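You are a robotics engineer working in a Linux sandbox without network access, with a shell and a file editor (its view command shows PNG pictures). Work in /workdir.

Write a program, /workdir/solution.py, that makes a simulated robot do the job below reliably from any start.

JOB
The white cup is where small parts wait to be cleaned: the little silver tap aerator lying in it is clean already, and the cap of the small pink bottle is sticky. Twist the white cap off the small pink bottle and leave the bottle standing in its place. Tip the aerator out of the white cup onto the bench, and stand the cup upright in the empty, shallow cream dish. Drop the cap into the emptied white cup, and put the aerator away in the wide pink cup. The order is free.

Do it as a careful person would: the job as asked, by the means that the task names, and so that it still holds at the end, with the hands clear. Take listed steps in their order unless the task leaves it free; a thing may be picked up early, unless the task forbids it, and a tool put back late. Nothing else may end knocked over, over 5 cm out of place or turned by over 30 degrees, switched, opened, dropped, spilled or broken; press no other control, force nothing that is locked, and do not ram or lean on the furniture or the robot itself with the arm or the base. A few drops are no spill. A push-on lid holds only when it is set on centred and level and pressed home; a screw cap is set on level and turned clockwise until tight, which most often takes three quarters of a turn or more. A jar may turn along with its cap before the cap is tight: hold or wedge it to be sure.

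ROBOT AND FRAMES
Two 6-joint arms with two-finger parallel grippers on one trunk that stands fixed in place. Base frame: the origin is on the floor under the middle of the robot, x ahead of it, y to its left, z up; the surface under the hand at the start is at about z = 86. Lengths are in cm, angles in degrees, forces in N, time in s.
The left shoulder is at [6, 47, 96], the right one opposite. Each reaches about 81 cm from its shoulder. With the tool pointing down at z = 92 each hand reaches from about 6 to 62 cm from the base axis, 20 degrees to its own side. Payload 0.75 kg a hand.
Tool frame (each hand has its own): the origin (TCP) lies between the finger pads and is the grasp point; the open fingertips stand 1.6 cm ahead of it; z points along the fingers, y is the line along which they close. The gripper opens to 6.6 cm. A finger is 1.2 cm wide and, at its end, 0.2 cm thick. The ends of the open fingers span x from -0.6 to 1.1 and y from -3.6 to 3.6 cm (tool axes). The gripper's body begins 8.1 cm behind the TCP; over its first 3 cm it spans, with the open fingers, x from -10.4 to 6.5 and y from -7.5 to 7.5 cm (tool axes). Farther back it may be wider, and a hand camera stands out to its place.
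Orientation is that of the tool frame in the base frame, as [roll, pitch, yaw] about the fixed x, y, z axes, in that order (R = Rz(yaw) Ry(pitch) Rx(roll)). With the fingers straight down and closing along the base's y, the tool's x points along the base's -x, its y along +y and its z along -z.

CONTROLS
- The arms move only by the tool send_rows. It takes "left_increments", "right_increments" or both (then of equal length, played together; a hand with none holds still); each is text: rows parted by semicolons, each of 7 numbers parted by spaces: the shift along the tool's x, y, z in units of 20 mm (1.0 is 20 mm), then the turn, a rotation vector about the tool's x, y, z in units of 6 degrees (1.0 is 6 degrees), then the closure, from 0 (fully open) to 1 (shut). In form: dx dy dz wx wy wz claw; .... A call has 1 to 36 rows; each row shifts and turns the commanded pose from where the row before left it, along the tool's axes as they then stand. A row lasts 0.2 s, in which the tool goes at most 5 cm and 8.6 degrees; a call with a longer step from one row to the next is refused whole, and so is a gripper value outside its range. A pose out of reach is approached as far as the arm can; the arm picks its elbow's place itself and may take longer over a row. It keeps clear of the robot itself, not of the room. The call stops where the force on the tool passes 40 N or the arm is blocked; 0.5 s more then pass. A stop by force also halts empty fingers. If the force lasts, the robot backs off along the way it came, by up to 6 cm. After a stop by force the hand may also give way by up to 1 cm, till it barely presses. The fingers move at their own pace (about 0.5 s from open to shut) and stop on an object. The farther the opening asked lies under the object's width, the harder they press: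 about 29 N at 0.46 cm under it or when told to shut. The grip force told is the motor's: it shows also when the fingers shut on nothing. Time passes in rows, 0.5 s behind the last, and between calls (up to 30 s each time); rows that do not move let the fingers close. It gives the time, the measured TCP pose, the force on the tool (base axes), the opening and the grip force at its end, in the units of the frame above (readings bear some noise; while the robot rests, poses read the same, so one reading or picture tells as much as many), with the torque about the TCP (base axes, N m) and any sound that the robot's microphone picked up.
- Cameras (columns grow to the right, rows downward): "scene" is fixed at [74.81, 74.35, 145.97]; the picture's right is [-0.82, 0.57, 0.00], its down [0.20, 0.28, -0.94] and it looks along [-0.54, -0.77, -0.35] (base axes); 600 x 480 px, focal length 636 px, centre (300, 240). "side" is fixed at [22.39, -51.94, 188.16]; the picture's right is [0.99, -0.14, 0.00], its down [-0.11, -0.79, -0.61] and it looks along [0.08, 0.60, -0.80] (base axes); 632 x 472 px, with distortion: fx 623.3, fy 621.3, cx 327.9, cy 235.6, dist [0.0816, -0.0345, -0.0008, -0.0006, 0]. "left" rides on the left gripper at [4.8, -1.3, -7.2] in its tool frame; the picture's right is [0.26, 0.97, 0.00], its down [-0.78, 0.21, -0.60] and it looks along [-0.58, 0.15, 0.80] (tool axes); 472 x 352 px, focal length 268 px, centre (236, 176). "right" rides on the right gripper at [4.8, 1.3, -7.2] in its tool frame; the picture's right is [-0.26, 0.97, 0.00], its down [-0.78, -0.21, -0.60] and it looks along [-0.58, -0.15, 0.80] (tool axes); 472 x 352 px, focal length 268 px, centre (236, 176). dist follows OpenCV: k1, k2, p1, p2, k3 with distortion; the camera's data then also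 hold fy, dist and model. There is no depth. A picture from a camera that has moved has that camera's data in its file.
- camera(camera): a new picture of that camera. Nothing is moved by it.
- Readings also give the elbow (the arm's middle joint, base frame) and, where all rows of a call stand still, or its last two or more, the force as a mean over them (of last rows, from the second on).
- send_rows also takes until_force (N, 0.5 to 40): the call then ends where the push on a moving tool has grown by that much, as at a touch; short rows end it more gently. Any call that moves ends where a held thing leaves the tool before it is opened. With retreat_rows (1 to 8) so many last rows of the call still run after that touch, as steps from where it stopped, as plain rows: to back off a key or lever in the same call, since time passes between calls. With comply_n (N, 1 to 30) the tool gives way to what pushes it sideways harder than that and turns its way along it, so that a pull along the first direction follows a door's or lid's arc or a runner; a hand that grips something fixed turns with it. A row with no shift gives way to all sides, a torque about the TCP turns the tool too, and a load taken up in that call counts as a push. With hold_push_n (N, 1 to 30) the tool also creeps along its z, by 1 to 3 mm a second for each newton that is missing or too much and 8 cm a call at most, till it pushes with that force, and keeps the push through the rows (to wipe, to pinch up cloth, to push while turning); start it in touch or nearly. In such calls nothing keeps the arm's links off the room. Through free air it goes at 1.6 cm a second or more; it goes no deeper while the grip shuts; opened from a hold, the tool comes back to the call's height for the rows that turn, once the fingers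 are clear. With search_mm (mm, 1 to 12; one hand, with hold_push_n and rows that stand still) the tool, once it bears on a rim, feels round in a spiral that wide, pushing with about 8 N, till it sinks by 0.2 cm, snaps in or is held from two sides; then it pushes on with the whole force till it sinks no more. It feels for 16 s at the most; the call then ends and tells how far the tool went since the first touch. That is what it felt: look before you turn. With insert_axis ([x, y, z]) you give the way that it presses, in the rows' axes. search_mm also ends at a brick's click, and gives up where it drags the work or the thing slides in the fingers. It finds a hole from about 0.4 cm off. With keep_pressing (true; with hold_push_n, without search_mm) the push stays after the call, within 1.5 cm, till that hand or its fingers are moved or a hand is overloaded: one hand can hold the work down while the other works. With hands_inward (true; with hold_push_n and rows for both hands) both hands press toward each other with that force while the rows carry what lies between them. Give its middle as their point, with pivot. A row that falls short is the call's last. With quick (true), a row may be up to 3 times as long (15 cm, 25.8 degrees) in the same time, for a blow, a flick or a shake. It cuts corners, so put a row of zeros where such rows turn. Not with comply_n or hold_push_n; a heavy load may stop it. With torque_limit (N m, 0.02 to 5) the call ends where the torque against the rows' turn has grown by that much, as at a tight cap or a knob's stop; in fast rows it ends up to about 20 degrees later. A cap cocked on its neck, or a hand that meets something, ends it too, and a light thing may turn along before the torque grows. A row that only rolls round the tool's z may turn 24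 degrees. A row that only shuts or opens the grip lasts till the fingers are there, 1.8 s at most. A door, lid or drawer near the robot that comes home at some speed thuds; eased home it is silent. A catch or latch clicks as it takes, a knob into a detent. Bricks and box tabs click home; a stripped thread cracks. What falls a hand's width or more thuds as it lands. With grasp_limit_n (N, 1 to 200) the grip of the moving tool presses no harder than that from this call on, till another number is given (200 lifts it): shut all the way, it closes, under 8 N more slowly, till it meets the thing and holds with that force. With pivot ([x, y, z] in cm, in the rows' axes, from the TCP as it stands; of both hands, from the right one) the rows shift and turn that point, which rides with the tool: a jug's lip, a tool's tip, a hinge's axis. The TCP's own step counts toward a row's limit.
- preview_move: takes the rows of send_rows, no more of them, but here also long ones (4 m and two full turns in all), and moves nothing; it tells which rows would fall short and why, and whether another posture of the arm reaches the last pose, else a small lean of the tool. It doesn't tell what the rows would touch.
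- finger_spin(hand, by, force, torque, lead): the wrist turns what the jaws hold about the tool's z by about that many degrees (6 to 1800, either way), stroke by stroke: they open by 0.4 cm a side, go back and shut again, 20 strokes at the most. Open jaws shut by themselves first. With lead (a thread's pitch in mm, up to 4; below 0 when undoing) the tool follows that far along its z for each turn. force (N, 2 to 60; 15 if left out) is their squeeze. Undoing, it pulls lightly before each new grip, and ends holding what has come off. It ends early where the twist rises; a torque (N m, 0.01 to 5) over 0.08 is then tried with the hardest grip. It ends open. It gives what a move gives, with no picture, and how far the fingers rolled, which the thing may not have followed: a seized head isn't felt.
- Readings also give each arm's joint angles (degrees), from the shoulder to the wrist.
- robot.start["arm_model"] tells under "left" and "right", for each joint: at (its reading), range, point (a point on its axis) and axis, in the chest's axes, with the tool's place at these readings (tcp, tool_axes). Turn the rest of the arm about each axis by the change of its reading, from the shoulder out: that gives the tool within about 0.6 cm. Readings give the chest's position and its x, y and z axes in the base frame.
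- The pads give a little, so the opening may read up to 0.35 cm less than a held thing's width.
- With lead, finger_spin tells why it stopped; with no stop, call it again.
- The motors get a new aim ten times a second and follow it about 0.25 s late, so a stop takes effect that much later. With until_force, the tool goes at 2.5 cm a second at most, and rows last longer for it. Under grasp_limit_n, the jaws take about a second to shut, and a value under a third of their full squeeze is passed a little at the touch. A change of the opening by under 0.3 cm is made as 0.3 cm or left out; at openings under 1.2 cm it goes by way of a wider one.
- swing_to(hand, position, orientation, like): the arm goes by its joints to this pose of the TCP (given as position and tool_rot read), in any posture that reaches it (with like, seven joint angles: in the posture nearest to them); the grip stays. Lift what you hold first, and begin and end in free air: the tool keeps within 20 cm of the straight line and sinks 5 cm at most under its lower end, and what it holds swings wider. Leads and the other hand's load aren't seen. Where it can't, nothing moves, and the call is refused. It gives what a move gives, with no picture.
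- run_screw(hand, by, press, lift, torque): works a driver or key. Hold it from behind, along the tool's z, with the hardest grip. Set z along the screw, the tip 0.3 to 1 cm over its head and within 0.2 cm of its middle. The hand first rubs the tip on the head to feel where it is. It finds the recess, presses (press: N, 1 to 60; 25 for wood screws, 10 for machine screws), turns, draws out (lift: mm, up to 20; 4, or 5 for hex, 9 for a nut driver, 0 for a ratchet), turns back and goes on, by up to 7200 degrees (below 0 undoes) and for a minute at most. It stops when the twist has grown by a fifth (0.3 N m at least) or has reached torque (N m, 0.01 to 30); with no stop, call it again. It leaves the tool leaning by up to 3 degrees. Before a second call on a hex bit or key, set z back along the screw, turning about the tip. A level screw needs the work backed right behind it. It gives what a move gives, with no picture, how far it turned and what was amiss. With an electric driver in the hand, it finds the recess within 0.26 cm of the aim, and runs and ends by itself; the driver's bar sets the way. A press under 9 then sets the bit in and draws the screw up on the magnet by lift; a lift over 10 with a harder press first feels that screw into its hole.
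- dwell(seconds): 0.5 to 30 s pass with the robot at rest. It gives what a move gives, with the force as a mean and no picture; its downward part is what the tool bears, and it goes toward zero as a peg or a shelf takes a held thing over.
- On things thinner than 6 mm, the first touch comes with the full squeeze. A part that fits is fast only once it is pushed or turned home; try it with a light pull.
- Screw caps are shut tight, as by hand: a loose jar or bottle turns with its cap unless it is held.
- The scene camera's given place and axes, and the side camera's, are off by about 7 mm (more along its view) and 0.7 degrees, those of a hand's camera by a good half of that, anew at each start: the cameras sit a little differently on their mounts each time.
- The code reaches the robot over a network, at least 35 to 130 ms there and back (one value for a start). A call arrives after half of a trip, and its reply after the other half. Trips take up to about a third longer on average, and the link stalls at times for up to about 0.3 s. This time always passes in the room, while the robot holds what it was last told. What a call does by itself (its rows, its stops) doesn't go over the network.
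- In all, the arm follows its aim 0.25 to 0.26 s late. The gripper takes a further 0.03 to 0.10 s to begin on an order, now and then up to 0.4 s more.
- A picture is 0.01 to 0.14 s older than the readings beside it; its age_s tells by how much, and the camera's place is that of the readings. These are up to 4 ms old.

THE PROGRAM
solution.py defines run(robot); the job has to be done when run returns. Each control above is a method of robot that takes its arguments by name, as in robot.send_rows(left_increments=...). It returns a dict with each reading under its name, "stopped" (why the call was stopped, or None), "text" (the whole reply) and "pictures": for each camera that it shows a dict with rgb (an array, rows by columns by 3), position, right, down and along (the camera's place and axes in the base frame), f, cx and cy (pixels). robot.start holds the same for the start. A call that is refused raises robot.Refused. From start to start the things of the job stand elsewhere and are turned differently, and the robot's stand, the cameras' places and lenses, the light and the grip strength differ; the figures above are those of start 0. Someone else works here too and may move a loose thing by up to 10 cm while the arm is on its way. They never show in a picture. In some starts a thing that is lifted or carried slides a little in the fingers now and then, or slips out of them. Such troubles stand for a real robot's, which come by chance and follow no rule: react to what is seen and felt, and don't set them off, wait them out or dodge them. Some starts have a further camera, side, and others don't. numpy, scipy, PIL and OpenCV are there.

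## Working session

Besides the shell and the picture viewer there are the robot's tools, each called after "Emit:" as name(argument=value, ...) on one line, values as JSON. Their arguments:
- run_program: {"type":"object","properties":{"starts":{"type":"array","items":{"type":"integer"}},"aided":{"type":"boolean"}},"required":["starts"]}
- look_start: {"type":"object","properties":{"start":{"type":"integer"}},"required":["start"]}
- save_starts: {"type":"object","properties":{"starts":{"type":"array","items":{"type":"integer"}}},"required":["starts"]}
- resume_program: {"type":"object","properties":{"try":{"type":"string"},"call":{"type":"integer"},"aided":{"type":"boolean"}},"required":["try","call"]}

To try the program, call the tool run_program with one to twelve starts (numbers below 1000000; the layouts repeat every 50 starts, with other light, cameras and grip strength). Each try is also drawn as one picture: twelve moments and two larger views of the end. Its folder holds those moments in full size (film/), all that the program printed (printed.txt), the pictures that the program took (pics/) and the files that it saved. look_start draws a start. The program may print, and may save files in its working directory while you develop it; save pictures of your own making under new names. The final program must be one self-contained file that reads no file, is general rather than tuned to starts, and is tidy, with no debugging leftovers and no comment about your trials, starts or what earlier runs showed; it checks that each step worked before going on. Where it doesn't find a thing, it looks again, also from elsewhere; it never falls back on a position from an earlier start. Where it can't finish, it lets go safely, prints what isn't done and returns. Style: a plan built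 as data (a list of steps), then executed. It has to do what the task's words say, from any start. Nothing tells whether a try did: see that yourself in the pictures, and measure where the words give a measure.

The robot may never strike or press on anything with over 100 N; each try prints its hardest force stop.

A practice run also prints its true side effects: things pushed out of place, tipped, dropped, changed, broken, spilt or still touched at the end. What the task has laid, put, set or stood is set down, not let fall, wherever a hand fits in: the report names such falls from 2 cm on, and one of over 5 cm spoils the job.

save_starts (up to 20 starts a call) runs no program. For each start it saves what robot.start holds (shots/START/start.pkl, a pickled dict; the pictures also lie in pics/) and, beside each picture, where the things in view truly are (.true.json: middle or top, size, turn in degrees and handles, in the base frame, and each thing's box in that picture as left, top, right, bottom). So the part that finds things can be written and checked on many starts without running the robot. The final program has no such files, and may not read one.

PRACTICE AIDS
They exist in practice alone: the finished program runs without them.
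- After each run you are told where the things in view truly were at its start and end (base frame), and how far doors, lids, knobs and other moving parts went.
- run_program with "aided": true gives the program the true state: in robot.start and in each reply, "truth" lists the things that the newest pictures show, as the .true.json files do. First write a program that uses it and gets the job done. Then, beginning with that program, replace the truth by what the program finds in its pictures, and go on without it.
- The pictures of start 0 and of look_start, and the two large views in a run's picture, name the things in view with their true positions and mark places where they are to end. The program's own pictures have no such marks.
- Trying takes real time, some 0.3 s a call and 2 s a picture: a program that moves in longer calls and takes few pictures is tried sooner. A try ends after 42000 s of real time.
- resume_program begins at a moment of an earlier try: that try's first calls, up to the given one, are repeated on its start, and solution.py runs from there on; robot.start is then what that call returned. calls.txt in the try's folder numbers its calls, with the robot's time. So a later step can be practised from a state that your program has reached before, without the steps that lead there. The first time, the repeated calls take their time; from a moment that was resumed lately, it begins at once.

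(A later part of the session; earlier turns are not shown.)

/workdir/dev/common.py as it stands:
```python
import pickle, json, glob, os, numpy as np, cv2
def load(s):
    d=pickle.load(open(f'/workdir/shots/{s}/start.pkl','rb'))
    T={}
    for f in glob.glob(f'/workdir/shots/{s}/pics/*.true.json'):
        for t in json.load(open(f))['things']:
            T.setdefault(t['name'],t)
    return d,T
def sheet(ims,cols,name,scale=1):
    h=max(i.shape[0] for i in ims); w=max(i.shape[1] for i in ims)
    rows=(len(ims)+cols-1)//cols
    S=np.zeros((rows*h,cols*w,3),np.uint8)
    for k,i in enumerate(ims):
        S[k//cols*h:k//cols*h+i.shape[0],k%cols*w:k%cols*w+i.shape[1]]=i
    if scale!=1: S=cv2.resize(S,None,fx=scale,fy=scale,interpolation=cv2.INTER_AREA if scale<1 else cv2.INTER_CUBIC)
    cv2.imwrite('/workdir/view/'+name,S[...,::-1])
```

View /workdir/view/a.png

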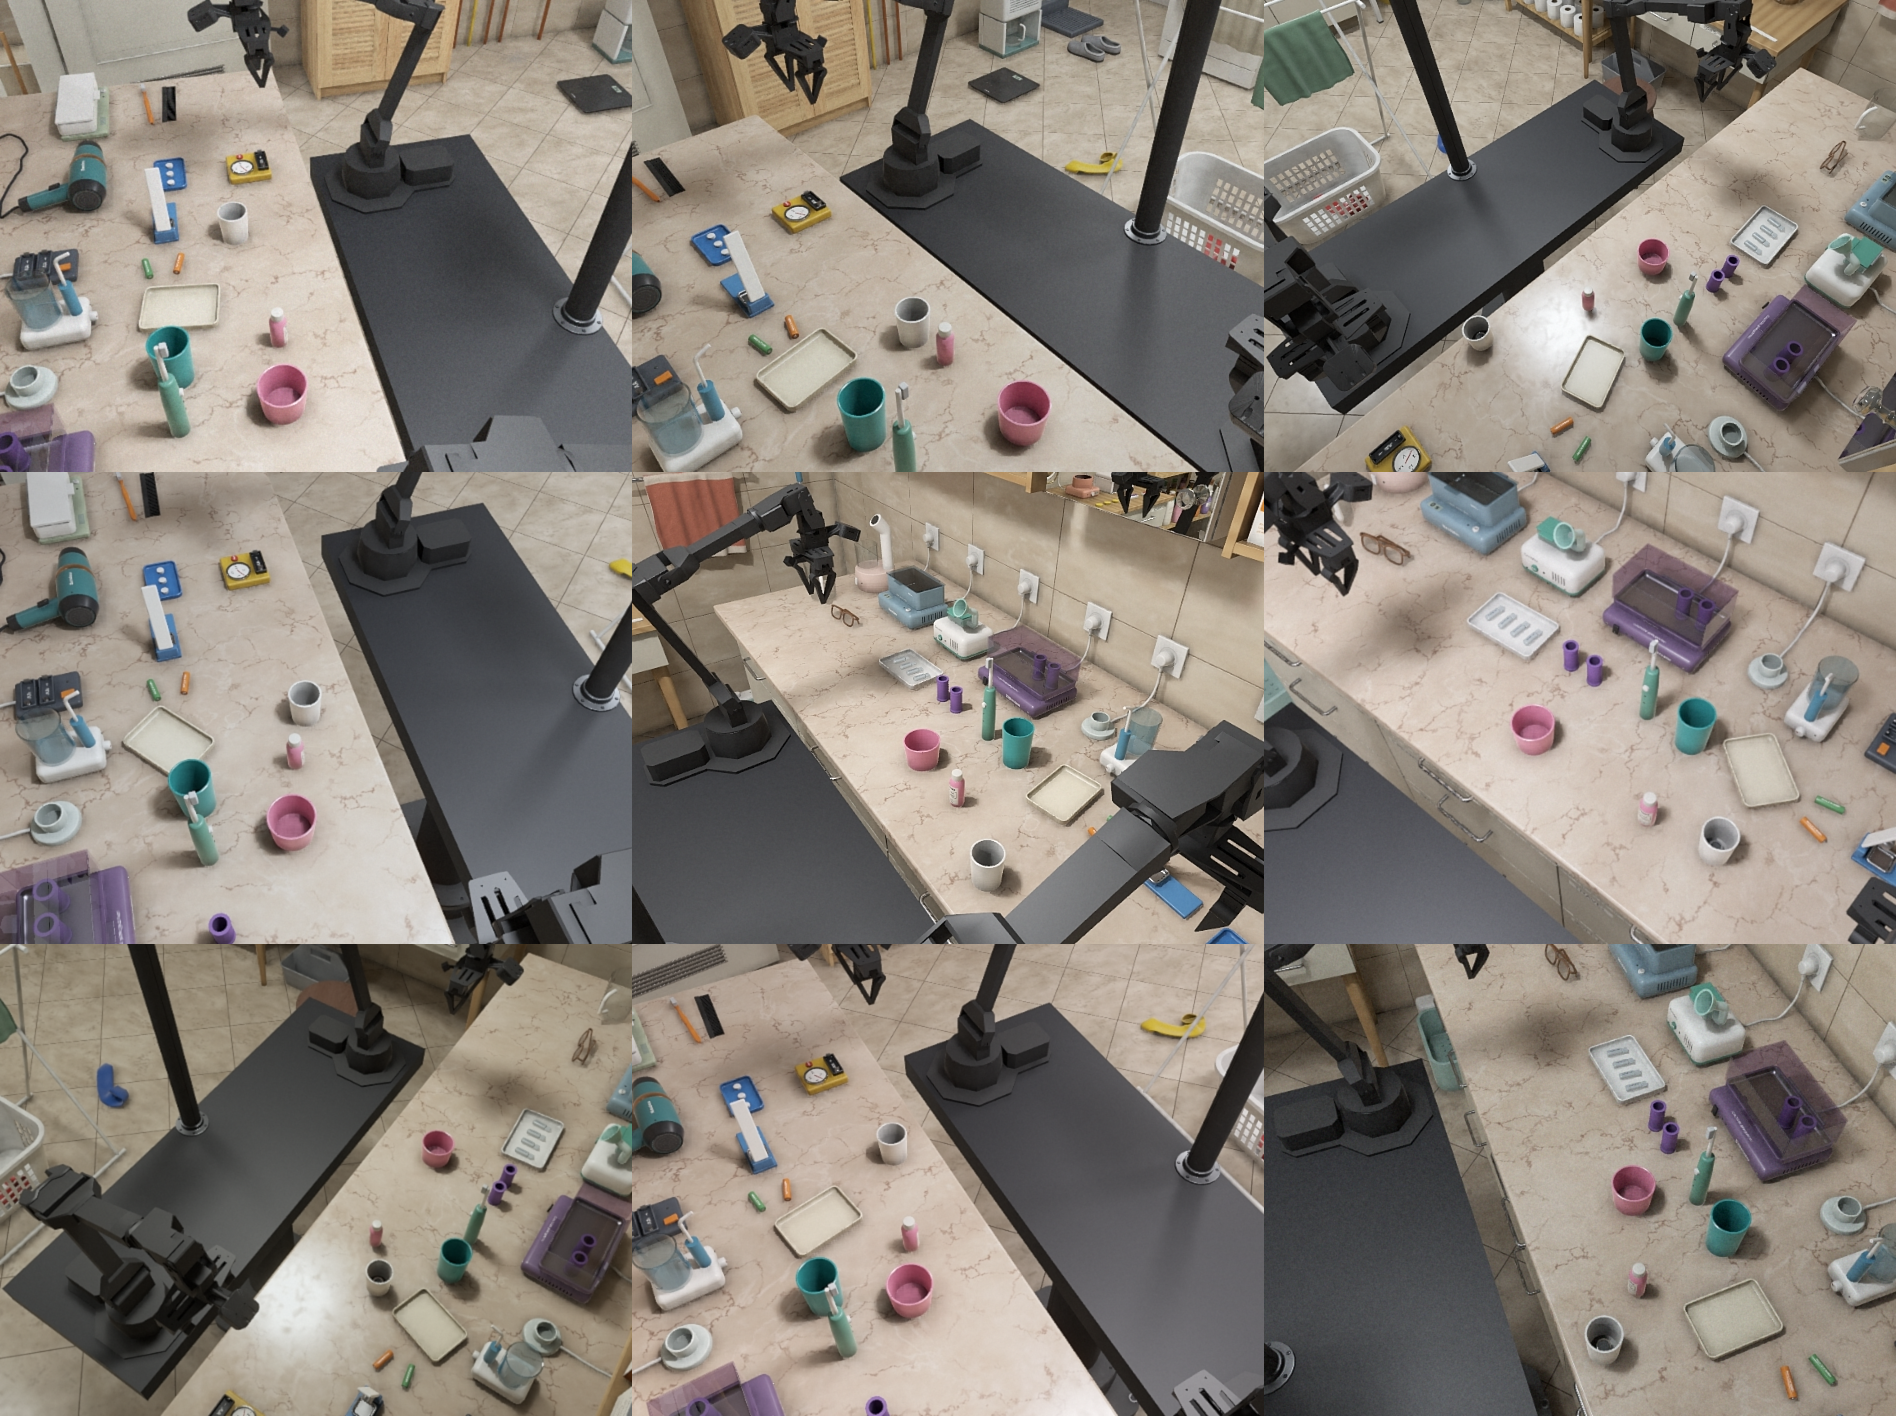

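```bash
cd /workdir; cat > dev/base0.py <<'E'
import numpy as np, cv2, pickle, time
from scipy.spatial.transform import Rotation as Rot
np.set_printoptions(precision=2, suppress=True, linewidth=200)

def rpy(a): return Rot.from_euler('xyz', a, degrees=True).as_matrix()
def rv(v): return Rot.from_rotvec(np.asarray(v, float), degrees=True).as_matrix()
def vr(R): return Rot.from_matrix(R).as_rotvec(degrees=True)
def tool(az, pitch, roll=0):
    """z points along azimuth az, pitch below the horizontal; camera underneath."""
    a, p = np.radians([az, pitch])
    z = np.array([np.cos(a)*np.cos(p), np.sin(a)*np.cos(p), -np.sin(p)])
    y = np.array([-np.sin(a), np.cos(a), 0])
    return np.stack([np.cross(y, z), y, z], 1) @ rv([0, 0, roll])

class X:
    def __init__(s, robot):
        s.r = robot; s.last = robot.start; s.log = []
        s.cmd = {h: s.pose(h) for h in ('left', 'right')}
        s.claw = {'left': 0., 'right': 0.}
    def pose(s, h): return np.array(s.last[h+'_position'], float), rpy(s.last[h+'_tool_rot'])
    def rows(s, h, p, R, claw=None, step=3., turn=8., start=None, n=None):
        p0, R0 = start or s.cmd[h]
        p = np.array(p, float)
        w = vr(R0.T @ R)
        n = n or max(1, int(np.ceil(max(np.linalg.norm(p-p0)/step, np.linalg.norm(w)/turn))))
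        claw = s.claw[h] if claw is None else claw
        out = []
        for i in range(n):
            Ri = R0 @ rv(w*i/n)
            out.append(list(Ri.T @ (p-p0)/n/2) + list(w/n/6) + [claw])
        return out
    def fmt(s, rows): return '; '.join(' '.join('%.4f' % v for v in r) for r in rows)
    def move(s, h, p, R=None, claw=None, step=3., turn=8., tag='', **kw):
        R = s.cmd[h][1] if R is None else R
        rows = s.rows(h, p, R, claw, step, turn)
        for k in range(0, len(rows), 36):
            t = time.time()
            s.last = s.r.send_rows(**{h+'_increments': s.fmt(rows[k:k+36])}, **kw)
        s.cmd[h] = (np.array(p, float), R)
        if claw is not None: s.claw[h] = claw
        pm, Rm = s.pose(h)
        print(tag, h, 'cmd', np.array(p, float), 'err', pm-p, 'rot', vr(Rm @ R.T), 'F', s.last[h+'_ft_force'], 'gap', s.last[h+'_finger_gap'], s.last[h+'_grasp_force'], 'q', s.last[h+'_joint angles'], 'stop', s.last['stopped'], 't', s.last['clock'], list(s.last.get('pictures', {})))
        return s.last
    def grip(s, h, claw, **kw):
        s.last = s.r.send_rows(**{h+'_increments': '0 0 0 0 0 0 %.3f' % claw}, **kw)
        s.claw[h] = claw
        print('grip', h, claw, s.last[h+'_finger_gap'], s.last[h+'_grasp_force'], s.last[h+'_position'], s.last[h+'_ft_force'], s.last['stopped'])
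    def pic(s, cam, tag=''):
        r = s.r.camera(camera=cam)
        d = {k: v for k, v in r.items()}
        d['tag'] = tag; d['cam'] = cam; d['state'] = {k: v for k, v in s.last.items() if k not in ('pictures', 'truth')}
        s.log.append(d)
        return r
    def save(s, name='log.pkl'):
        pickle.dump(s.log, open(name, 'wb'))
    def truth(s, r=None):
        return {t['name']: t for t in (r or s.last)['truth']}
E
cat > dev/e1.py <<'E'
def run(robot):
    import os
    print(os.getcwd(), os.listdir('.'), os.path.exists('/workdir/dev'))
    x = X(robot)
    print(type(robot.start['truth']), str(robot.start['truth'])[:600])
    r = x.move('right', [25, -25, 108], tool(50, 90))
    print(r['text']); print(list(r))
    r = x.pic('right'); print(r['text']); print(list(r)); print(r['truth'])
    x.move('right', x.cmd['right'][0]); x.move('right', x.cmd['right'][0]); x.move('right', x.cmd['right'][0])
    x.move('right', x.cmd['right'][0]+[1,0,0]);x.move('right', x.cmd['right'][0]+[0,0,1]);x.move('right', x.cmd['right'][0]+[0,0,-1])
    r = robot.preview_move(right_increments='0 0 5 0 0 0 0; 0 30 0 0 0 0 0'); print(r)
    x.move('right', [30, -12, 108], tool(55, 90)); x.pic('right')
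    x.move('right', [36, -15, 110], tool(30, 90)); x.pic('right')
    x.move('right', [36, -15, 110], tool(30, 110)); x.pic('right')
    x.move('left', [28, 15, 110], tool(-50, 90)); x.pic('left')
    x.pic('scene'); x.pic('side')
    x.grip('left', 0.5); x.pic('left')
    x.grip('left', 1); x.pic('left')
    x.save()
E
cat dev/base0.py dev/e1.py > solution.py
```

```text
(no output)
```

Emit:
run_program(starts=[0], aided=true)

```text
start 0: the program ran to its end; ended at 16 s after 23 calls; force stops 0; side effects: none; picture: runs/002_start0/film.png
truly, at the start (base frame, cm): mini rose water bottle middle [35.0, 0.0, 90.0], turned -90.0 degrees; rinsing cup middle [25.5, -11.0, 89.5], turned -115.0 degrees; care bench front strip top [33.0, 12.0, 86.0], turned -90.0 degrees; trinket dish middle [50.9, -10.9, 86.8], turned 81.0 degrees; mini rose water bottle cap middle [35.0, 0.0, 93.7], turned -90.0 degrees; tap aerator middle [25.5, -11.0, 87.1], turned -115.0 degrees; mixing cup middle [33.1, 10.9, 89.0], turned 147.0 degrees; battery tester spring contact middle [30.1, -47.6, 89.0], slid to -0.0 (shut 0.0, open 0.3); battery tester test button middle [34.8, -53.0, 88.2], slid to -0.0 (shut 0.0, open 0.2); battery tester middle [33.2, -50.0, 87.8], turned -90.0 degrees; tablet crusher lever middle [53.0, -32.6, 94.8], turned to -70.0 degrees (shut -70.0, open 8.0); calcium tablet middle [51.0, -48.8, 86.7], turned -90.0 degrees; calcium tablet middle [51.0, -52.0, 86.7], turned -90.0 degrees; tablet dish middle [51.0, -52.0, 86.6], turned -90.0 degrees; calcium tablet middle [51.0, -55.2, 86.7], turned -90.0 degrees; saline pod middle [53.2, 46.3, 86.9], turned -3.0 degrees
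truly, at the end (base frame, cm): mini rose water bottle middle [35.0, 0.0, 90.0], turned -90.0 degrees; rinsing cup middle [25.5, -11.0, 89.5], turned -115.0 degrees; care bench front strip top [33.0, 12.0, 86.0], turned -90.0 degrees; trinket dish middle [50.9, -10.9, 86.8], turned 81.0 degrees; mini rose water bottle cap middle [35.0, 0.0, 93.7], turned -90.0 degrees; tap aerator middle [25.5, -11.0, 87.1], turned -115.0 degrees; mixing cup middle [33.1, 10.9, 89.0], turned 147.0 degrees; electric toothbrush button middle [51.3, 13.0, 96.0], slid to -0.0 (shut 0.0, open 0.2); rechargeable battery middle [51.0, -23.0, 86.7], turned -105.0 degrees; tablet crusher lever middle [53.0, -32.6, 94.8], turned to -70.0 degrees (shut -70.0, open 8.0); electric toothbrush middle [53.0, 13.0, 96.9], turned -90.0 degrees; tooth mug middle [53.0, 3.0, 90.8], turned -90.0 degrees; rechargeable battery middle [57.0, -23.0, 86.7], turned -80.0 degrees; heated roller middle [53.0, 26.0, 89.1], turned -90.0 degrees; tablet crusher middle [53.0, -36.0, 87.6], turned 0.0 degrees; heated roller middle [53.0, 32.0, 89.1], turned -90.0 degrees
truly, parts that move: battery tester spring contact slides from 0 (shut) to 3 (open) mm: -0 at the start, -0 to -0 on the way, -0 at the end; battery tester test button slides from 0 (shut) to 2 (open) mm: -0 at the start, -0 to -0 on the way, -0 at the end; tablet crusher lever turns from -70 (shut) to 8 (open) degrees: -70 at the start, -70 to -70 on the way, -70 at the end; electric toothbrush button slides from 0 (shut) to 2 (open) mm: -0 at the start, -0 to -0 on the way, -0 at the end
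93.7], 'size': [2.2, 2.2, 1.5], 'yaw': -90.0, 'tilt': 0, 'foot_top_z': [92.9, 94.4]}, {'name': 'tap aerator', 'centre': [25.5, -11.0, 87.1], 'size': [2.4, 2.3, 1.4], 'yaw': -115.0, 'tilt': 0, 'foot_top_z': [86.4, 87.8]}, {'name': 'mixing cup', 'centre': [33.1, 10.9, 89.0], 'size': [8.0, 8.0, 6.0], 'yaw': 147.0, 'tilt': 0, 'foot_top_z': [86.0, 92.0]}, {'name': 'tablet crusher lever', 'centre': [53.0, -32.6, 94.8], 'handles': [[53.0, -34.4, 100.3]], 'moves': 'turns', 'axis': [1.0, 0.0, 0.0], 'pivot': [53.0, -30.6, 89.6], 'now': -70.0, 'shut_open': [-70.0, 8.0]}, {'name': 'rechargeable battery', 'centre': [51.0, -23.0, 86.7], 'size': [5.0, 1.3, 1.3], 'yaw': -105.0, 'tilt': 0, 'foot_top_z': [86.0, 87.3]}, {'name': 'battery tester', 'centre': [33.2, -50.0, 87.8], 'size': [9.0, 9.5, 3.6], 'yaw': -90.0, 'tilt': 0, 'foot_top_z': [86.0, 89.6]}, {'name': 'tablet crusher', 'centre': [53.0, -36.0, 87.6], 'size': [5.0, 12.0, 3.2], 'yaw': 0.0, 'tilt': 0, 'foot_top_z': [86.0, 89.2]}, {'name': 'saline pod', 'centre': [53.2, 46.3, 86.9], 'size': [4.8, 1.4, 1.1], 'yaw': -3.0, 'tilt': 0, 'foot_top_z': [86.4, 87.5]}, {'name': 'saline pod', 'centre': [53.2, 49.9, 86.9], 'size': [4.8, 1.4, 1.1], 'yaw': -1.0, 'tilt': 0, 'foot_top_z': [86.4, 87.5]}, {'name': 'saline pod', 'centre': [53.2, 42.7, 86.9], 'size': [4.8, 1.4, 1.1], 'yaw': -1.0, 'tilt': 0, 'foot_top_z': [86.4, 87.5]}, {'name': 'saline pod', 'centre': [53.2, 53.5, 86.9], 'size': [4.8, 1.4, 1.1], 'yaw': -4.0, 'tilt': 0, 'foot_top_z': [86.4, 87.5]}, {'name': 'saline pod tray', 'centre': [53.0, 48.0, 86.9], 'size': [17.0, 11.0, 1.8], 'yaw': -87.0, 'tilt': 0, 'foot_top_z': [86.0, 87.8]}], 'pictures': {}}
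 right cmd [ 30. -12. 108.] err [-0.03 -0.14 -0.23] rot [-0.53 -0.24 -0.2 ] F [-7.8, -13.4, -9.1] gap 6.61 0.2 q [55.7, 13.3, 0.0, 69.2, -0.5, 97.8, 0.8] stop None t 8.4 []
 right cmd [ 36. -15. 110.] err [-0.18  0.1  -0.09] rot [-0.38 -0.34  0.4 ] F [-13.6, -13.2, -11.4] gap 6.61 0.1 q [47.3, 17.4, 0.0, 59.0, -0.6, 103.6, 16.7] stop None t 10.0 []
 right cmd [ 36. -15. 110.] err [-0.06  0.08 -0.18] rot [ 2.05 -4.7   0.18] F [-17.6, -17.7, -13.5] gap 6.61 0.1 q [45.5, 31.8, 0.0, 37.2, 4.1, 125.5, 17.3] stop None t 11.2 []
 left cmd [ 28.  15. 110.] err [-0.18  0.27 -0.2 ] rot [ 0.77 -0.14  0.4 ] F [-9.1, 13.0, -8.0] gap 6.61 0.1 q [55.8, 6.0, 0.0, 75.2, -0.6, 99.4, 6.0] stop None t 14.0 []
grip left 0.5 3.3 0.1 [27.87, 15.12, 109.83] [-10.1, 12.7, -7.9] None
grip left 1 0.0 22.8 [27.92, 15.04, 109.82] [-2.8, 4.5, -0.8] None
```

```bash
cd /workdir/runs/002_start0; ls -R . | head -60; cut -c1-900 printed.txt; cat calls.txt | cut -c1-200
```

```text
.:
calls.txt
film
film.png
log.pkl
pics
printed.txt
solution.py

./film:
00_0s.png
01_0s.png
02_5s.png
03_5s.png
04_5s.png
05_11s.png
06_11s.png
07_14s.png
08_14s.png
09_14s.png
10_16s.png
11_16s.png

./pics:
000_left.json
000_left.png
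000_right.json
000_right.png
000_scene.json
000_scene.png
000_side.json
000_side.png
002_right.json
002_right.png
012_right.json
012_right.png
014_right.json
014_right.png
017_right.json
017_right.png
019_left.json
019_left.png
020_scene.json
020_scene.png
021_side.json
021_side.png
023_left.json
023_left.png
025_left.json
025_left.png
/workdir/runs/002_start0 ['.link', 'solution.py', 'printed.txt', 'pics'] True
<class 'list'> [{'name': 'mini rose water bottle', 'centre': [35.0, 0.0, 90.0], 'size': [3.0, 2.9, 8.0], 'yaw': -90.0, 'tilt': 0, 'foot_top_z': [86.0, 94.0]}, {'name': 'rinsing cup', 'centre': [25.5, -11.0, 89.5], 'size': [6.0, 6.0, 7.0], 'yaw': -115.0, 'tilt': 0, 'foot_top_z': [86.0, 93.0]}, {'name': 'care bench front strip', 'top': [33.0, 12.0, 86.0], 'size': [212.0, 24.0], 'yaw': -90.0}, {'name': 'trinket dish', 'centre': [50.9, -10.9, 86.8], 'size': [14.0, 10.0, 1.6], 'yaw': 81.0, 'tilt': 0, 'foot_top_z': [86.0, 87.6]}, {'name': 'mini rose water bottle cap', 'centre': [35.0, 0.0, 93.7], 'size': [2.2, 2.2
 right cmd [ 25. -25. 108.] err [-0.06 -0.5   0.02] rot [-0.49 -0.11 -0.5 ] F [-6.2, -8.3, -6.7] gap 6.61 0.0 q [48.9, -13.5, 0.0, 100.8, -0.4, 93.1, -0.7] stop None t 2.2 []
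clock: 2.2
left_position: [30.03, 46.98, 115.84]
left_tool_rot: [179.9, -0.3, -179.9]
left_ft_force: [0.6, -0.1, 1.1]
left_wrist_torque: [-0.09, -0.02, 0.0]
left_finger_gap: 6.61
left_grasp_force: 0.1
left_joint angles: [0.1, -19.3, 0.0, 90.8, -0.1, 108.9, 0.1]
left_elbow: [1.71, 46.98, 126.28]
right_position: [24.94, -25.5, 108.02]
right_tool_rot: [-179.6, -0.3, -130.5]
right_ft_force: [-6.2, -8.3, -6.7]
right_wrist_torque: [-0.33, 0.17, -0.01]
right_finger_gap: 6.61
right_grasp_force: 0.0
right_joint angles: [48.9, -13.5, 0.0, 100.8, -0.4, 93.1, -0.7]
right_elbow: [5.2, -47.91, 126.61]
right joints allow a turn about the tool's z of: [170.0, -170.0]
chest position: [-0.01, 0.0, 96.01]
chest axes: [[1.0, 0.0, 0.0], [0.0, 1.0, 0.0], [0.0, 0.0, 1.0]]
['stopped', 'text', 'clock', 'left_position', 'left_tool_rot', 'left_ft_force', 'left_wrist_torque', 'left_finger_gap', 'left_grasp_force', 'left_joint angles', 'left_elbow', 'right_position', 'right_tool_rot', 'right_ft_force', 'right_wrist_torque', 'right_finger_gap', 'right_grasp_force', 'right_joint angles', 'right_elbow', "right joints allow a turn about the tool's z of", 'chest position', 'chest axes', 'truth', 'pictures']
taken
['stopped', 'text', 'taken', 'truth', 'pictures']
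[{'name': 'mini rose water bottle', 'centre': [35.0, 0.0, 90.0], 'size': [3.0, 2.9, 8.0], 'yaw': -90.0, 'tilt': 0, 'foot_top_z': [86.0, 94.0]}, {'name': 'rinsing cup', 'centre': [25.5, -11.0, 89.5], 'size': [6.0, 6.0, 7.0], 'yaw': -115.0, 'tilt': 0, 'foot_top_z': [86.0, 93.0]}, {'name': 'care bench front strip', 'top': [33.0, 12.0, 86.0], 'size': [212.0, 24.0], 'yaw': -90.0}, {'name': 'trinket dish', 'centre': [50.9, -10.9, 86.8], 'size': [14.0, 10.0, 1.6], 'yaw': 81.0, 'tilt': 0, 'foot_top_z': [86.0, 87.6]}, {'name': 'mini rose water bottle cap', 'centre': [35.0, 0.0, 93.7], 'size': [2.2, 2.2, 1.5], 'yaw': -90.0, 'tilt': 0, 'foot_top_z': [92.9, 94.4]}, {'name': 'tap aerator', 'centre': [25.5, -11.0, 87.1], 'size': [2.4, 2.3, 1.4], 'yaw': -115.0, 'tilt': 0, 'foot_top_z': [86.4, 87.8]}, {'name': 'mixing cup', 'centre': [33.1, 10.9, 89.0], 'size': [8.0, 8.0, 6.0], 'yaw': 147.0, 'tilt': 0, 
 right cmd [ 25. -25. 108.] err [-0.08 -0.36  0.01] rot [-0.41 -0.18 -0.3 ] F [-6.2, -8.0, -3.9] gap 6.61 0.1 q [49.1, -13.3, 0.0, 100.7, -0.4, 92.9, -0.7] stop None t 3.0 []
 right cmd [ 25. -25. 108.] err [-0.07 -0.34  0.02] rot [-0.41 -0.18 -0.3 ] F [-5.1, -7.5, -4.4] gap 6.61 0.0 q [49.1, -13.3, 0.0, 100.6, -0.4, 92.9, -0.7] stop None t 3.8 []
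 right cmd [ 25. -25. 108.] err [-0.06 -0.33  0.03] rot [-0.41 -0.18 -0.3 ] F [-6.1, -7.8, -4.0] gap 6.61 0.1 q [49.1, -13.3, 0.0, 100.6, -0.4, 92.9, -0.7] stop None t 4.5 []
 right cmd [ 26. -25. 108.] err [-0.17 -0.24 -0.13] rot [-0.49 -0.11 -0.1 ] F [-7.7, -7.4, -5.3] gap 6.61 0.1 q [47.9, -12.0, 0.0, 99.6, -0.4, 92.8, -2.1] stop None t 5.3 []
 right cmd [ 26. -25. 109.] err [-0.04 -0.19 -0.16] rot [-0.18 -0.37 -0.1 ] F [-7.0, -7.8, -8.6] gap 6.61 0.1 q [47.8, -11.9, 0.0, 97.6, -0.4, 94.2, -2.2] stop None t 6.0 []
 right cmd [ 26. -25. 108.] err [ 0.04 -0.03  0.35] rot [ 0.05 -0.56 -0.1 ] F [0.3, 0.0, 6.1] gap 6.61 0.1 q [47.8, -11.9, 0.0, 98.5, -0.4, 93.0, -2.2] stop None t 6.8 []
{'stopped': None, 'text': 'right hand would fall short: row 2 (row 2: the arm is stretched; short by 10.8 cm and 0.0 degrees; no clear posture reaches the last pose from here)', 'right hand would fall short': 'row 2 (row 2: the arm is stretched; short by 10.8 cm and 0.0 degrees; no clear posture reaches the last pose from here)', 'truth': [{'name': 'mini rose water bottle', 'centre': [35.0, 0.0, 90.0], 'size': [3.0, 2.9, 8.0], 'yaw': -90.0, 'tilt': 0, 'foot_top_z': [86.0, 94.0]}, {'name': 'rinsing cup', 'centre': [25.5, -11.0, 89.5], 'size': [6.0, 6.0, 7.0], 'yaw': -115.0, 'tilt': 0, 'foot_top_z': [86.0, 93.0]}, {'name': 'care bench front strip', 'top': [33.0, 12.0, 86.0], 'size': [212.0, 24.0], 'yaw': -90.0}, {'name': 'trinket dish', 'centre': [50.9, -10.9, 86.8], 'size': [14.0, 10.0, 1.6], 'yaw': 81.0, 'tilt': 0, 'foot_top_z': [86.0, 87.6]}, {'name': 'mini rose water bottle cap', 'cent
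 right cmd [ 30. -12. 108.] err [-0.03 -0.14 -0.23] rot [-0.53 -0.24 -0.2 ] F [-7.8, -13.4, -9.1] gap 6.61 0.2 q [55.7, 13.3, 0.0, 69.2, -0.5, 97.8, 0.8] stop None t 8.4 []
 right cmd [ 36. -15. 110.] err [-0.18  0.1  -0.09] rot [-0.38 -0.34  0.4 ] F [-13.6, -13.2, -11.4] gap 6.61 0.1 q [47.3, 17.4, 0.0, 59.0, -0.6, 103.6, 16.7] stop None t 10.0 []
 right cmd [ 36. -15. 110.] err [-0.06  0.08 -0.18] rot [ 2.05 -4.7   0.18] F [-17.6, -17.7, -13.5] gap 6.61 0.1 q [45.5, 31.8, 0.0, 37.2, 4.1, 125.5, 17.3] stop None t 11.2 []
 left cmd [ 28.  15. 110.] err [-0.18  0.27 -0.2 ] rot [ 0.77 -0.14  0.4 ] F [-9.1, 13.0, -8.0] gap 6.61 0.1 q [55.8, 6.0, 0.0, 75.2, -0.6, 99.4, 6.0] stop None t 14.0 []
grip left 0.5 3.3 0.1 [27.87, 15.12, 109.83] [-10.1, 12.7, -7.9] None
grip left 1 0.0 22.8 [27.92, 15.04, 109.82] [-2.8, 4.5, -0.8] None
1 2.2 s send_rows
2 2.2 s camera
3 3.0 s send_rows
4 3.8 s send_rows
5 4.5 s send_rows
6 5.3 s send_rows
7 6.0 s send_rows
8 6.8 s send_rows
9 6.8 s preview_move
10 8.4 s send_rows
11 8.4 s camera
12 10.0 s send_rows
13 10.1 s camera
14 11.2 s send_rows
15 11.3 s camera
16 14.0 s send_rows
17 14.1 s camera
18 14.1 s camera
19 14.2 s camera
20 15.2 s send_rows
21 15.2 s camera
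22 16.2 s send_rows
23 16.2 s camera
```

View /workdir/runs/002_start0/film.png

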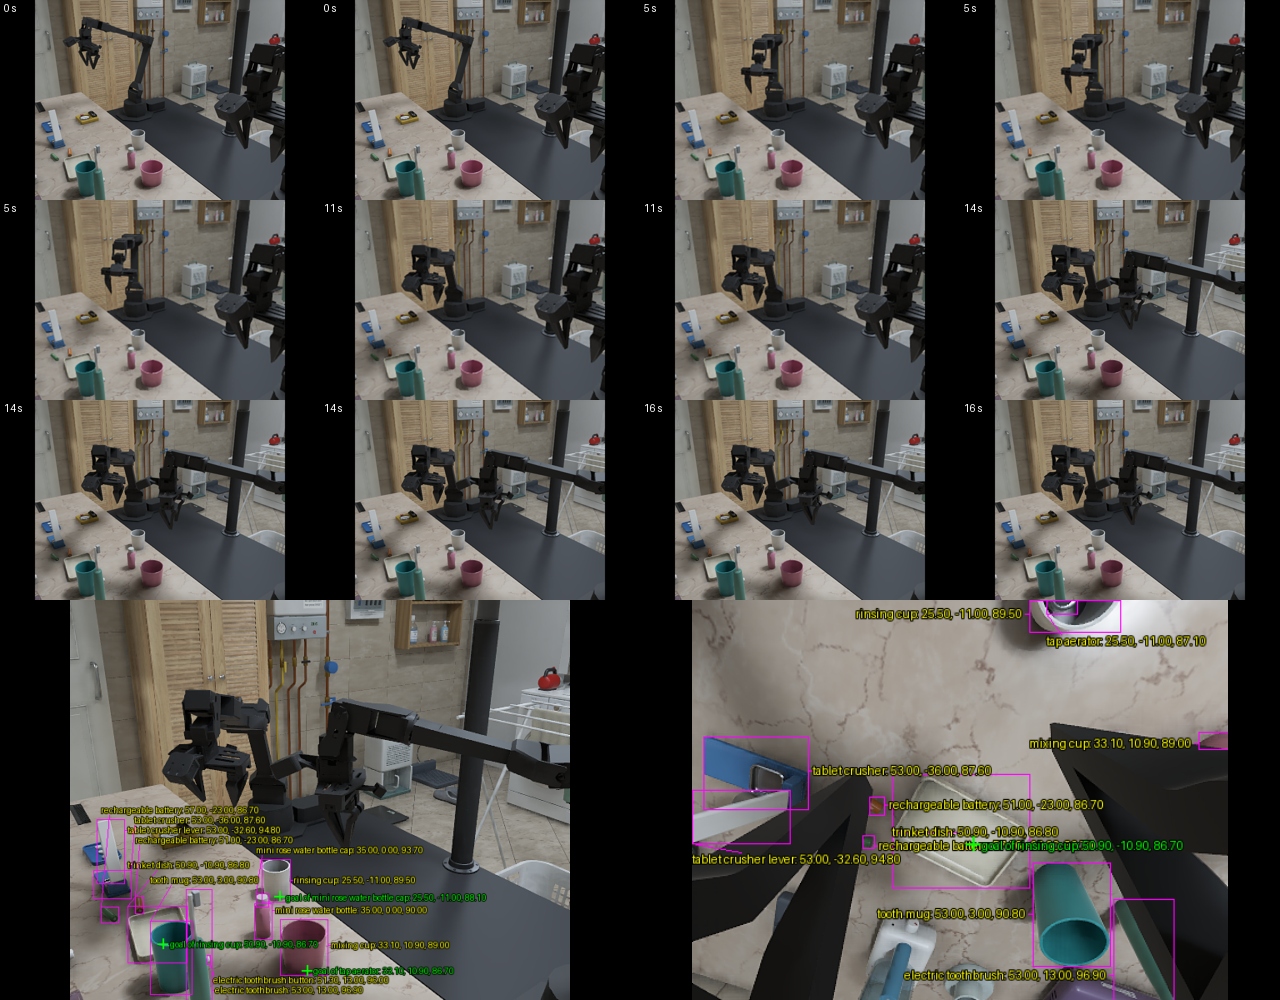

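```bash
cd /workdir/dev; cat >> common.py <<'E'
def log(run): return pickle.load(open(glob.glob(f'/workdir/runs/{run}*/log.pkl')[0],'rb'))
def proj(p,P):
    P=np.asarray(P,float)-p['position']
    z=P@p['along']; x=P@p['right']/z; y=P@p['down']/z
    if 'dist' in p:
        k1,k2,p1,p2,k3=p['dist']; r=x*x+y*y; g=1+k1*r+k2*r*r+k3*r**3
        x,y=x*g+2*p1*x*y+p2*(r+2*x*x), y*g+p1*(r+2*y*y)+2*p2*x*y
    return np.stack([p['cx']+p['f']*x,p['cy']+p.get('fy',p['f'])*y],-1)
def ring(c,r,z,n=60):
    a=np.linspace(0,2*np.pi,n); return np.stack([c[0]+r*np.cos(a),c[1]+r*np.sin(a),np.full(n,z)],1)
def poly(im,uv,col=(0,255,0),s=1):
    uv=np.clip(uv,-5000,5000)
    cv2.polylines(im,[np.round((uv*s-0.5)*16).astype(np.int32)],False,col,1,cv2.LINE_AA,4)
E
python3 -c "
from common import *
L=log('002'); d,T=load(0)
ims=[]
for e in L:
    p=e['pictures'][e['cam']]; im=p['rgb'].copy()
    for n,r,z in [('rinsing cup',3,93),('mixing cup',4,92),('mini rose water bottle cap',1.1,94.4),('mini rose water bottle',1.5,86)]:
        poly(im,proj(p,ring(T[n]['centre'],r,z)))
    ims.append(im)
sheet(ims,3,'a.png')
"
```

```text
(no output)
```

View /workdir/view/a.png

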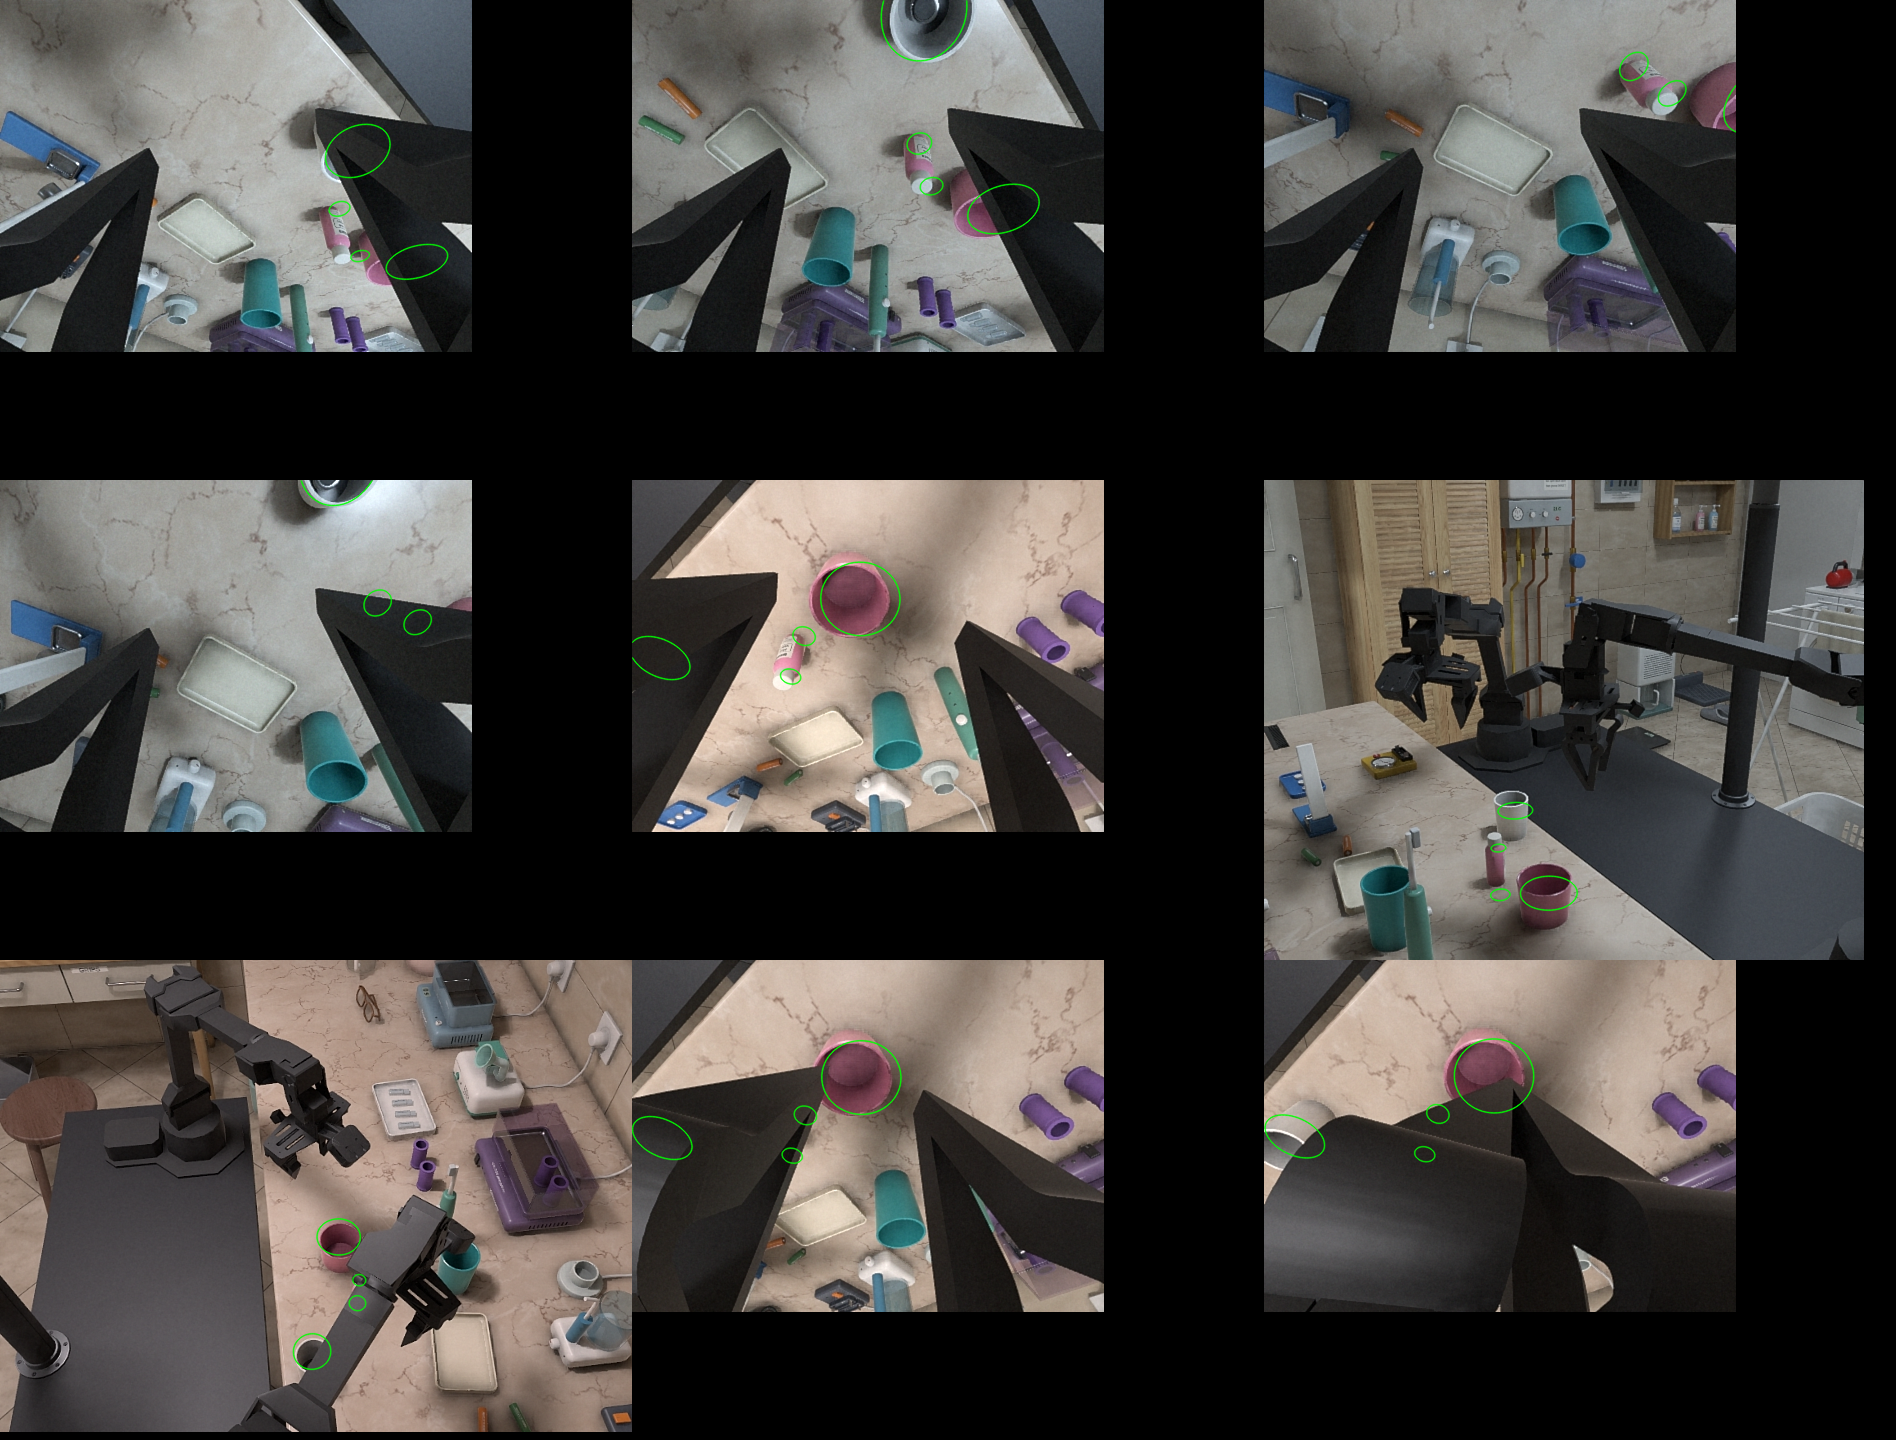

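```bash
cd /workdir/dev; python3 -c "
from common import *
ims=[]
for s in range(6):
  for h in ['left','right']:
    im=load(s)[0]['pictures'][h]['rgb']
    im=(255*(im/255.)**0.5).astype(np.uint8)
    ims.append(im)
sheet(ims,4,'a.png')
ims=[]
for s in range(2):
  for h in ['left','right']:
    im=load(s)[0]['pictures'][h]['rgb']
    im=(255*(im/255.)**0.5).astype(np.uint8)
    ims.append(im[70:220,90:390])
sheet(ims,2,'b.png',3)
"
```

```text
(no output)
```

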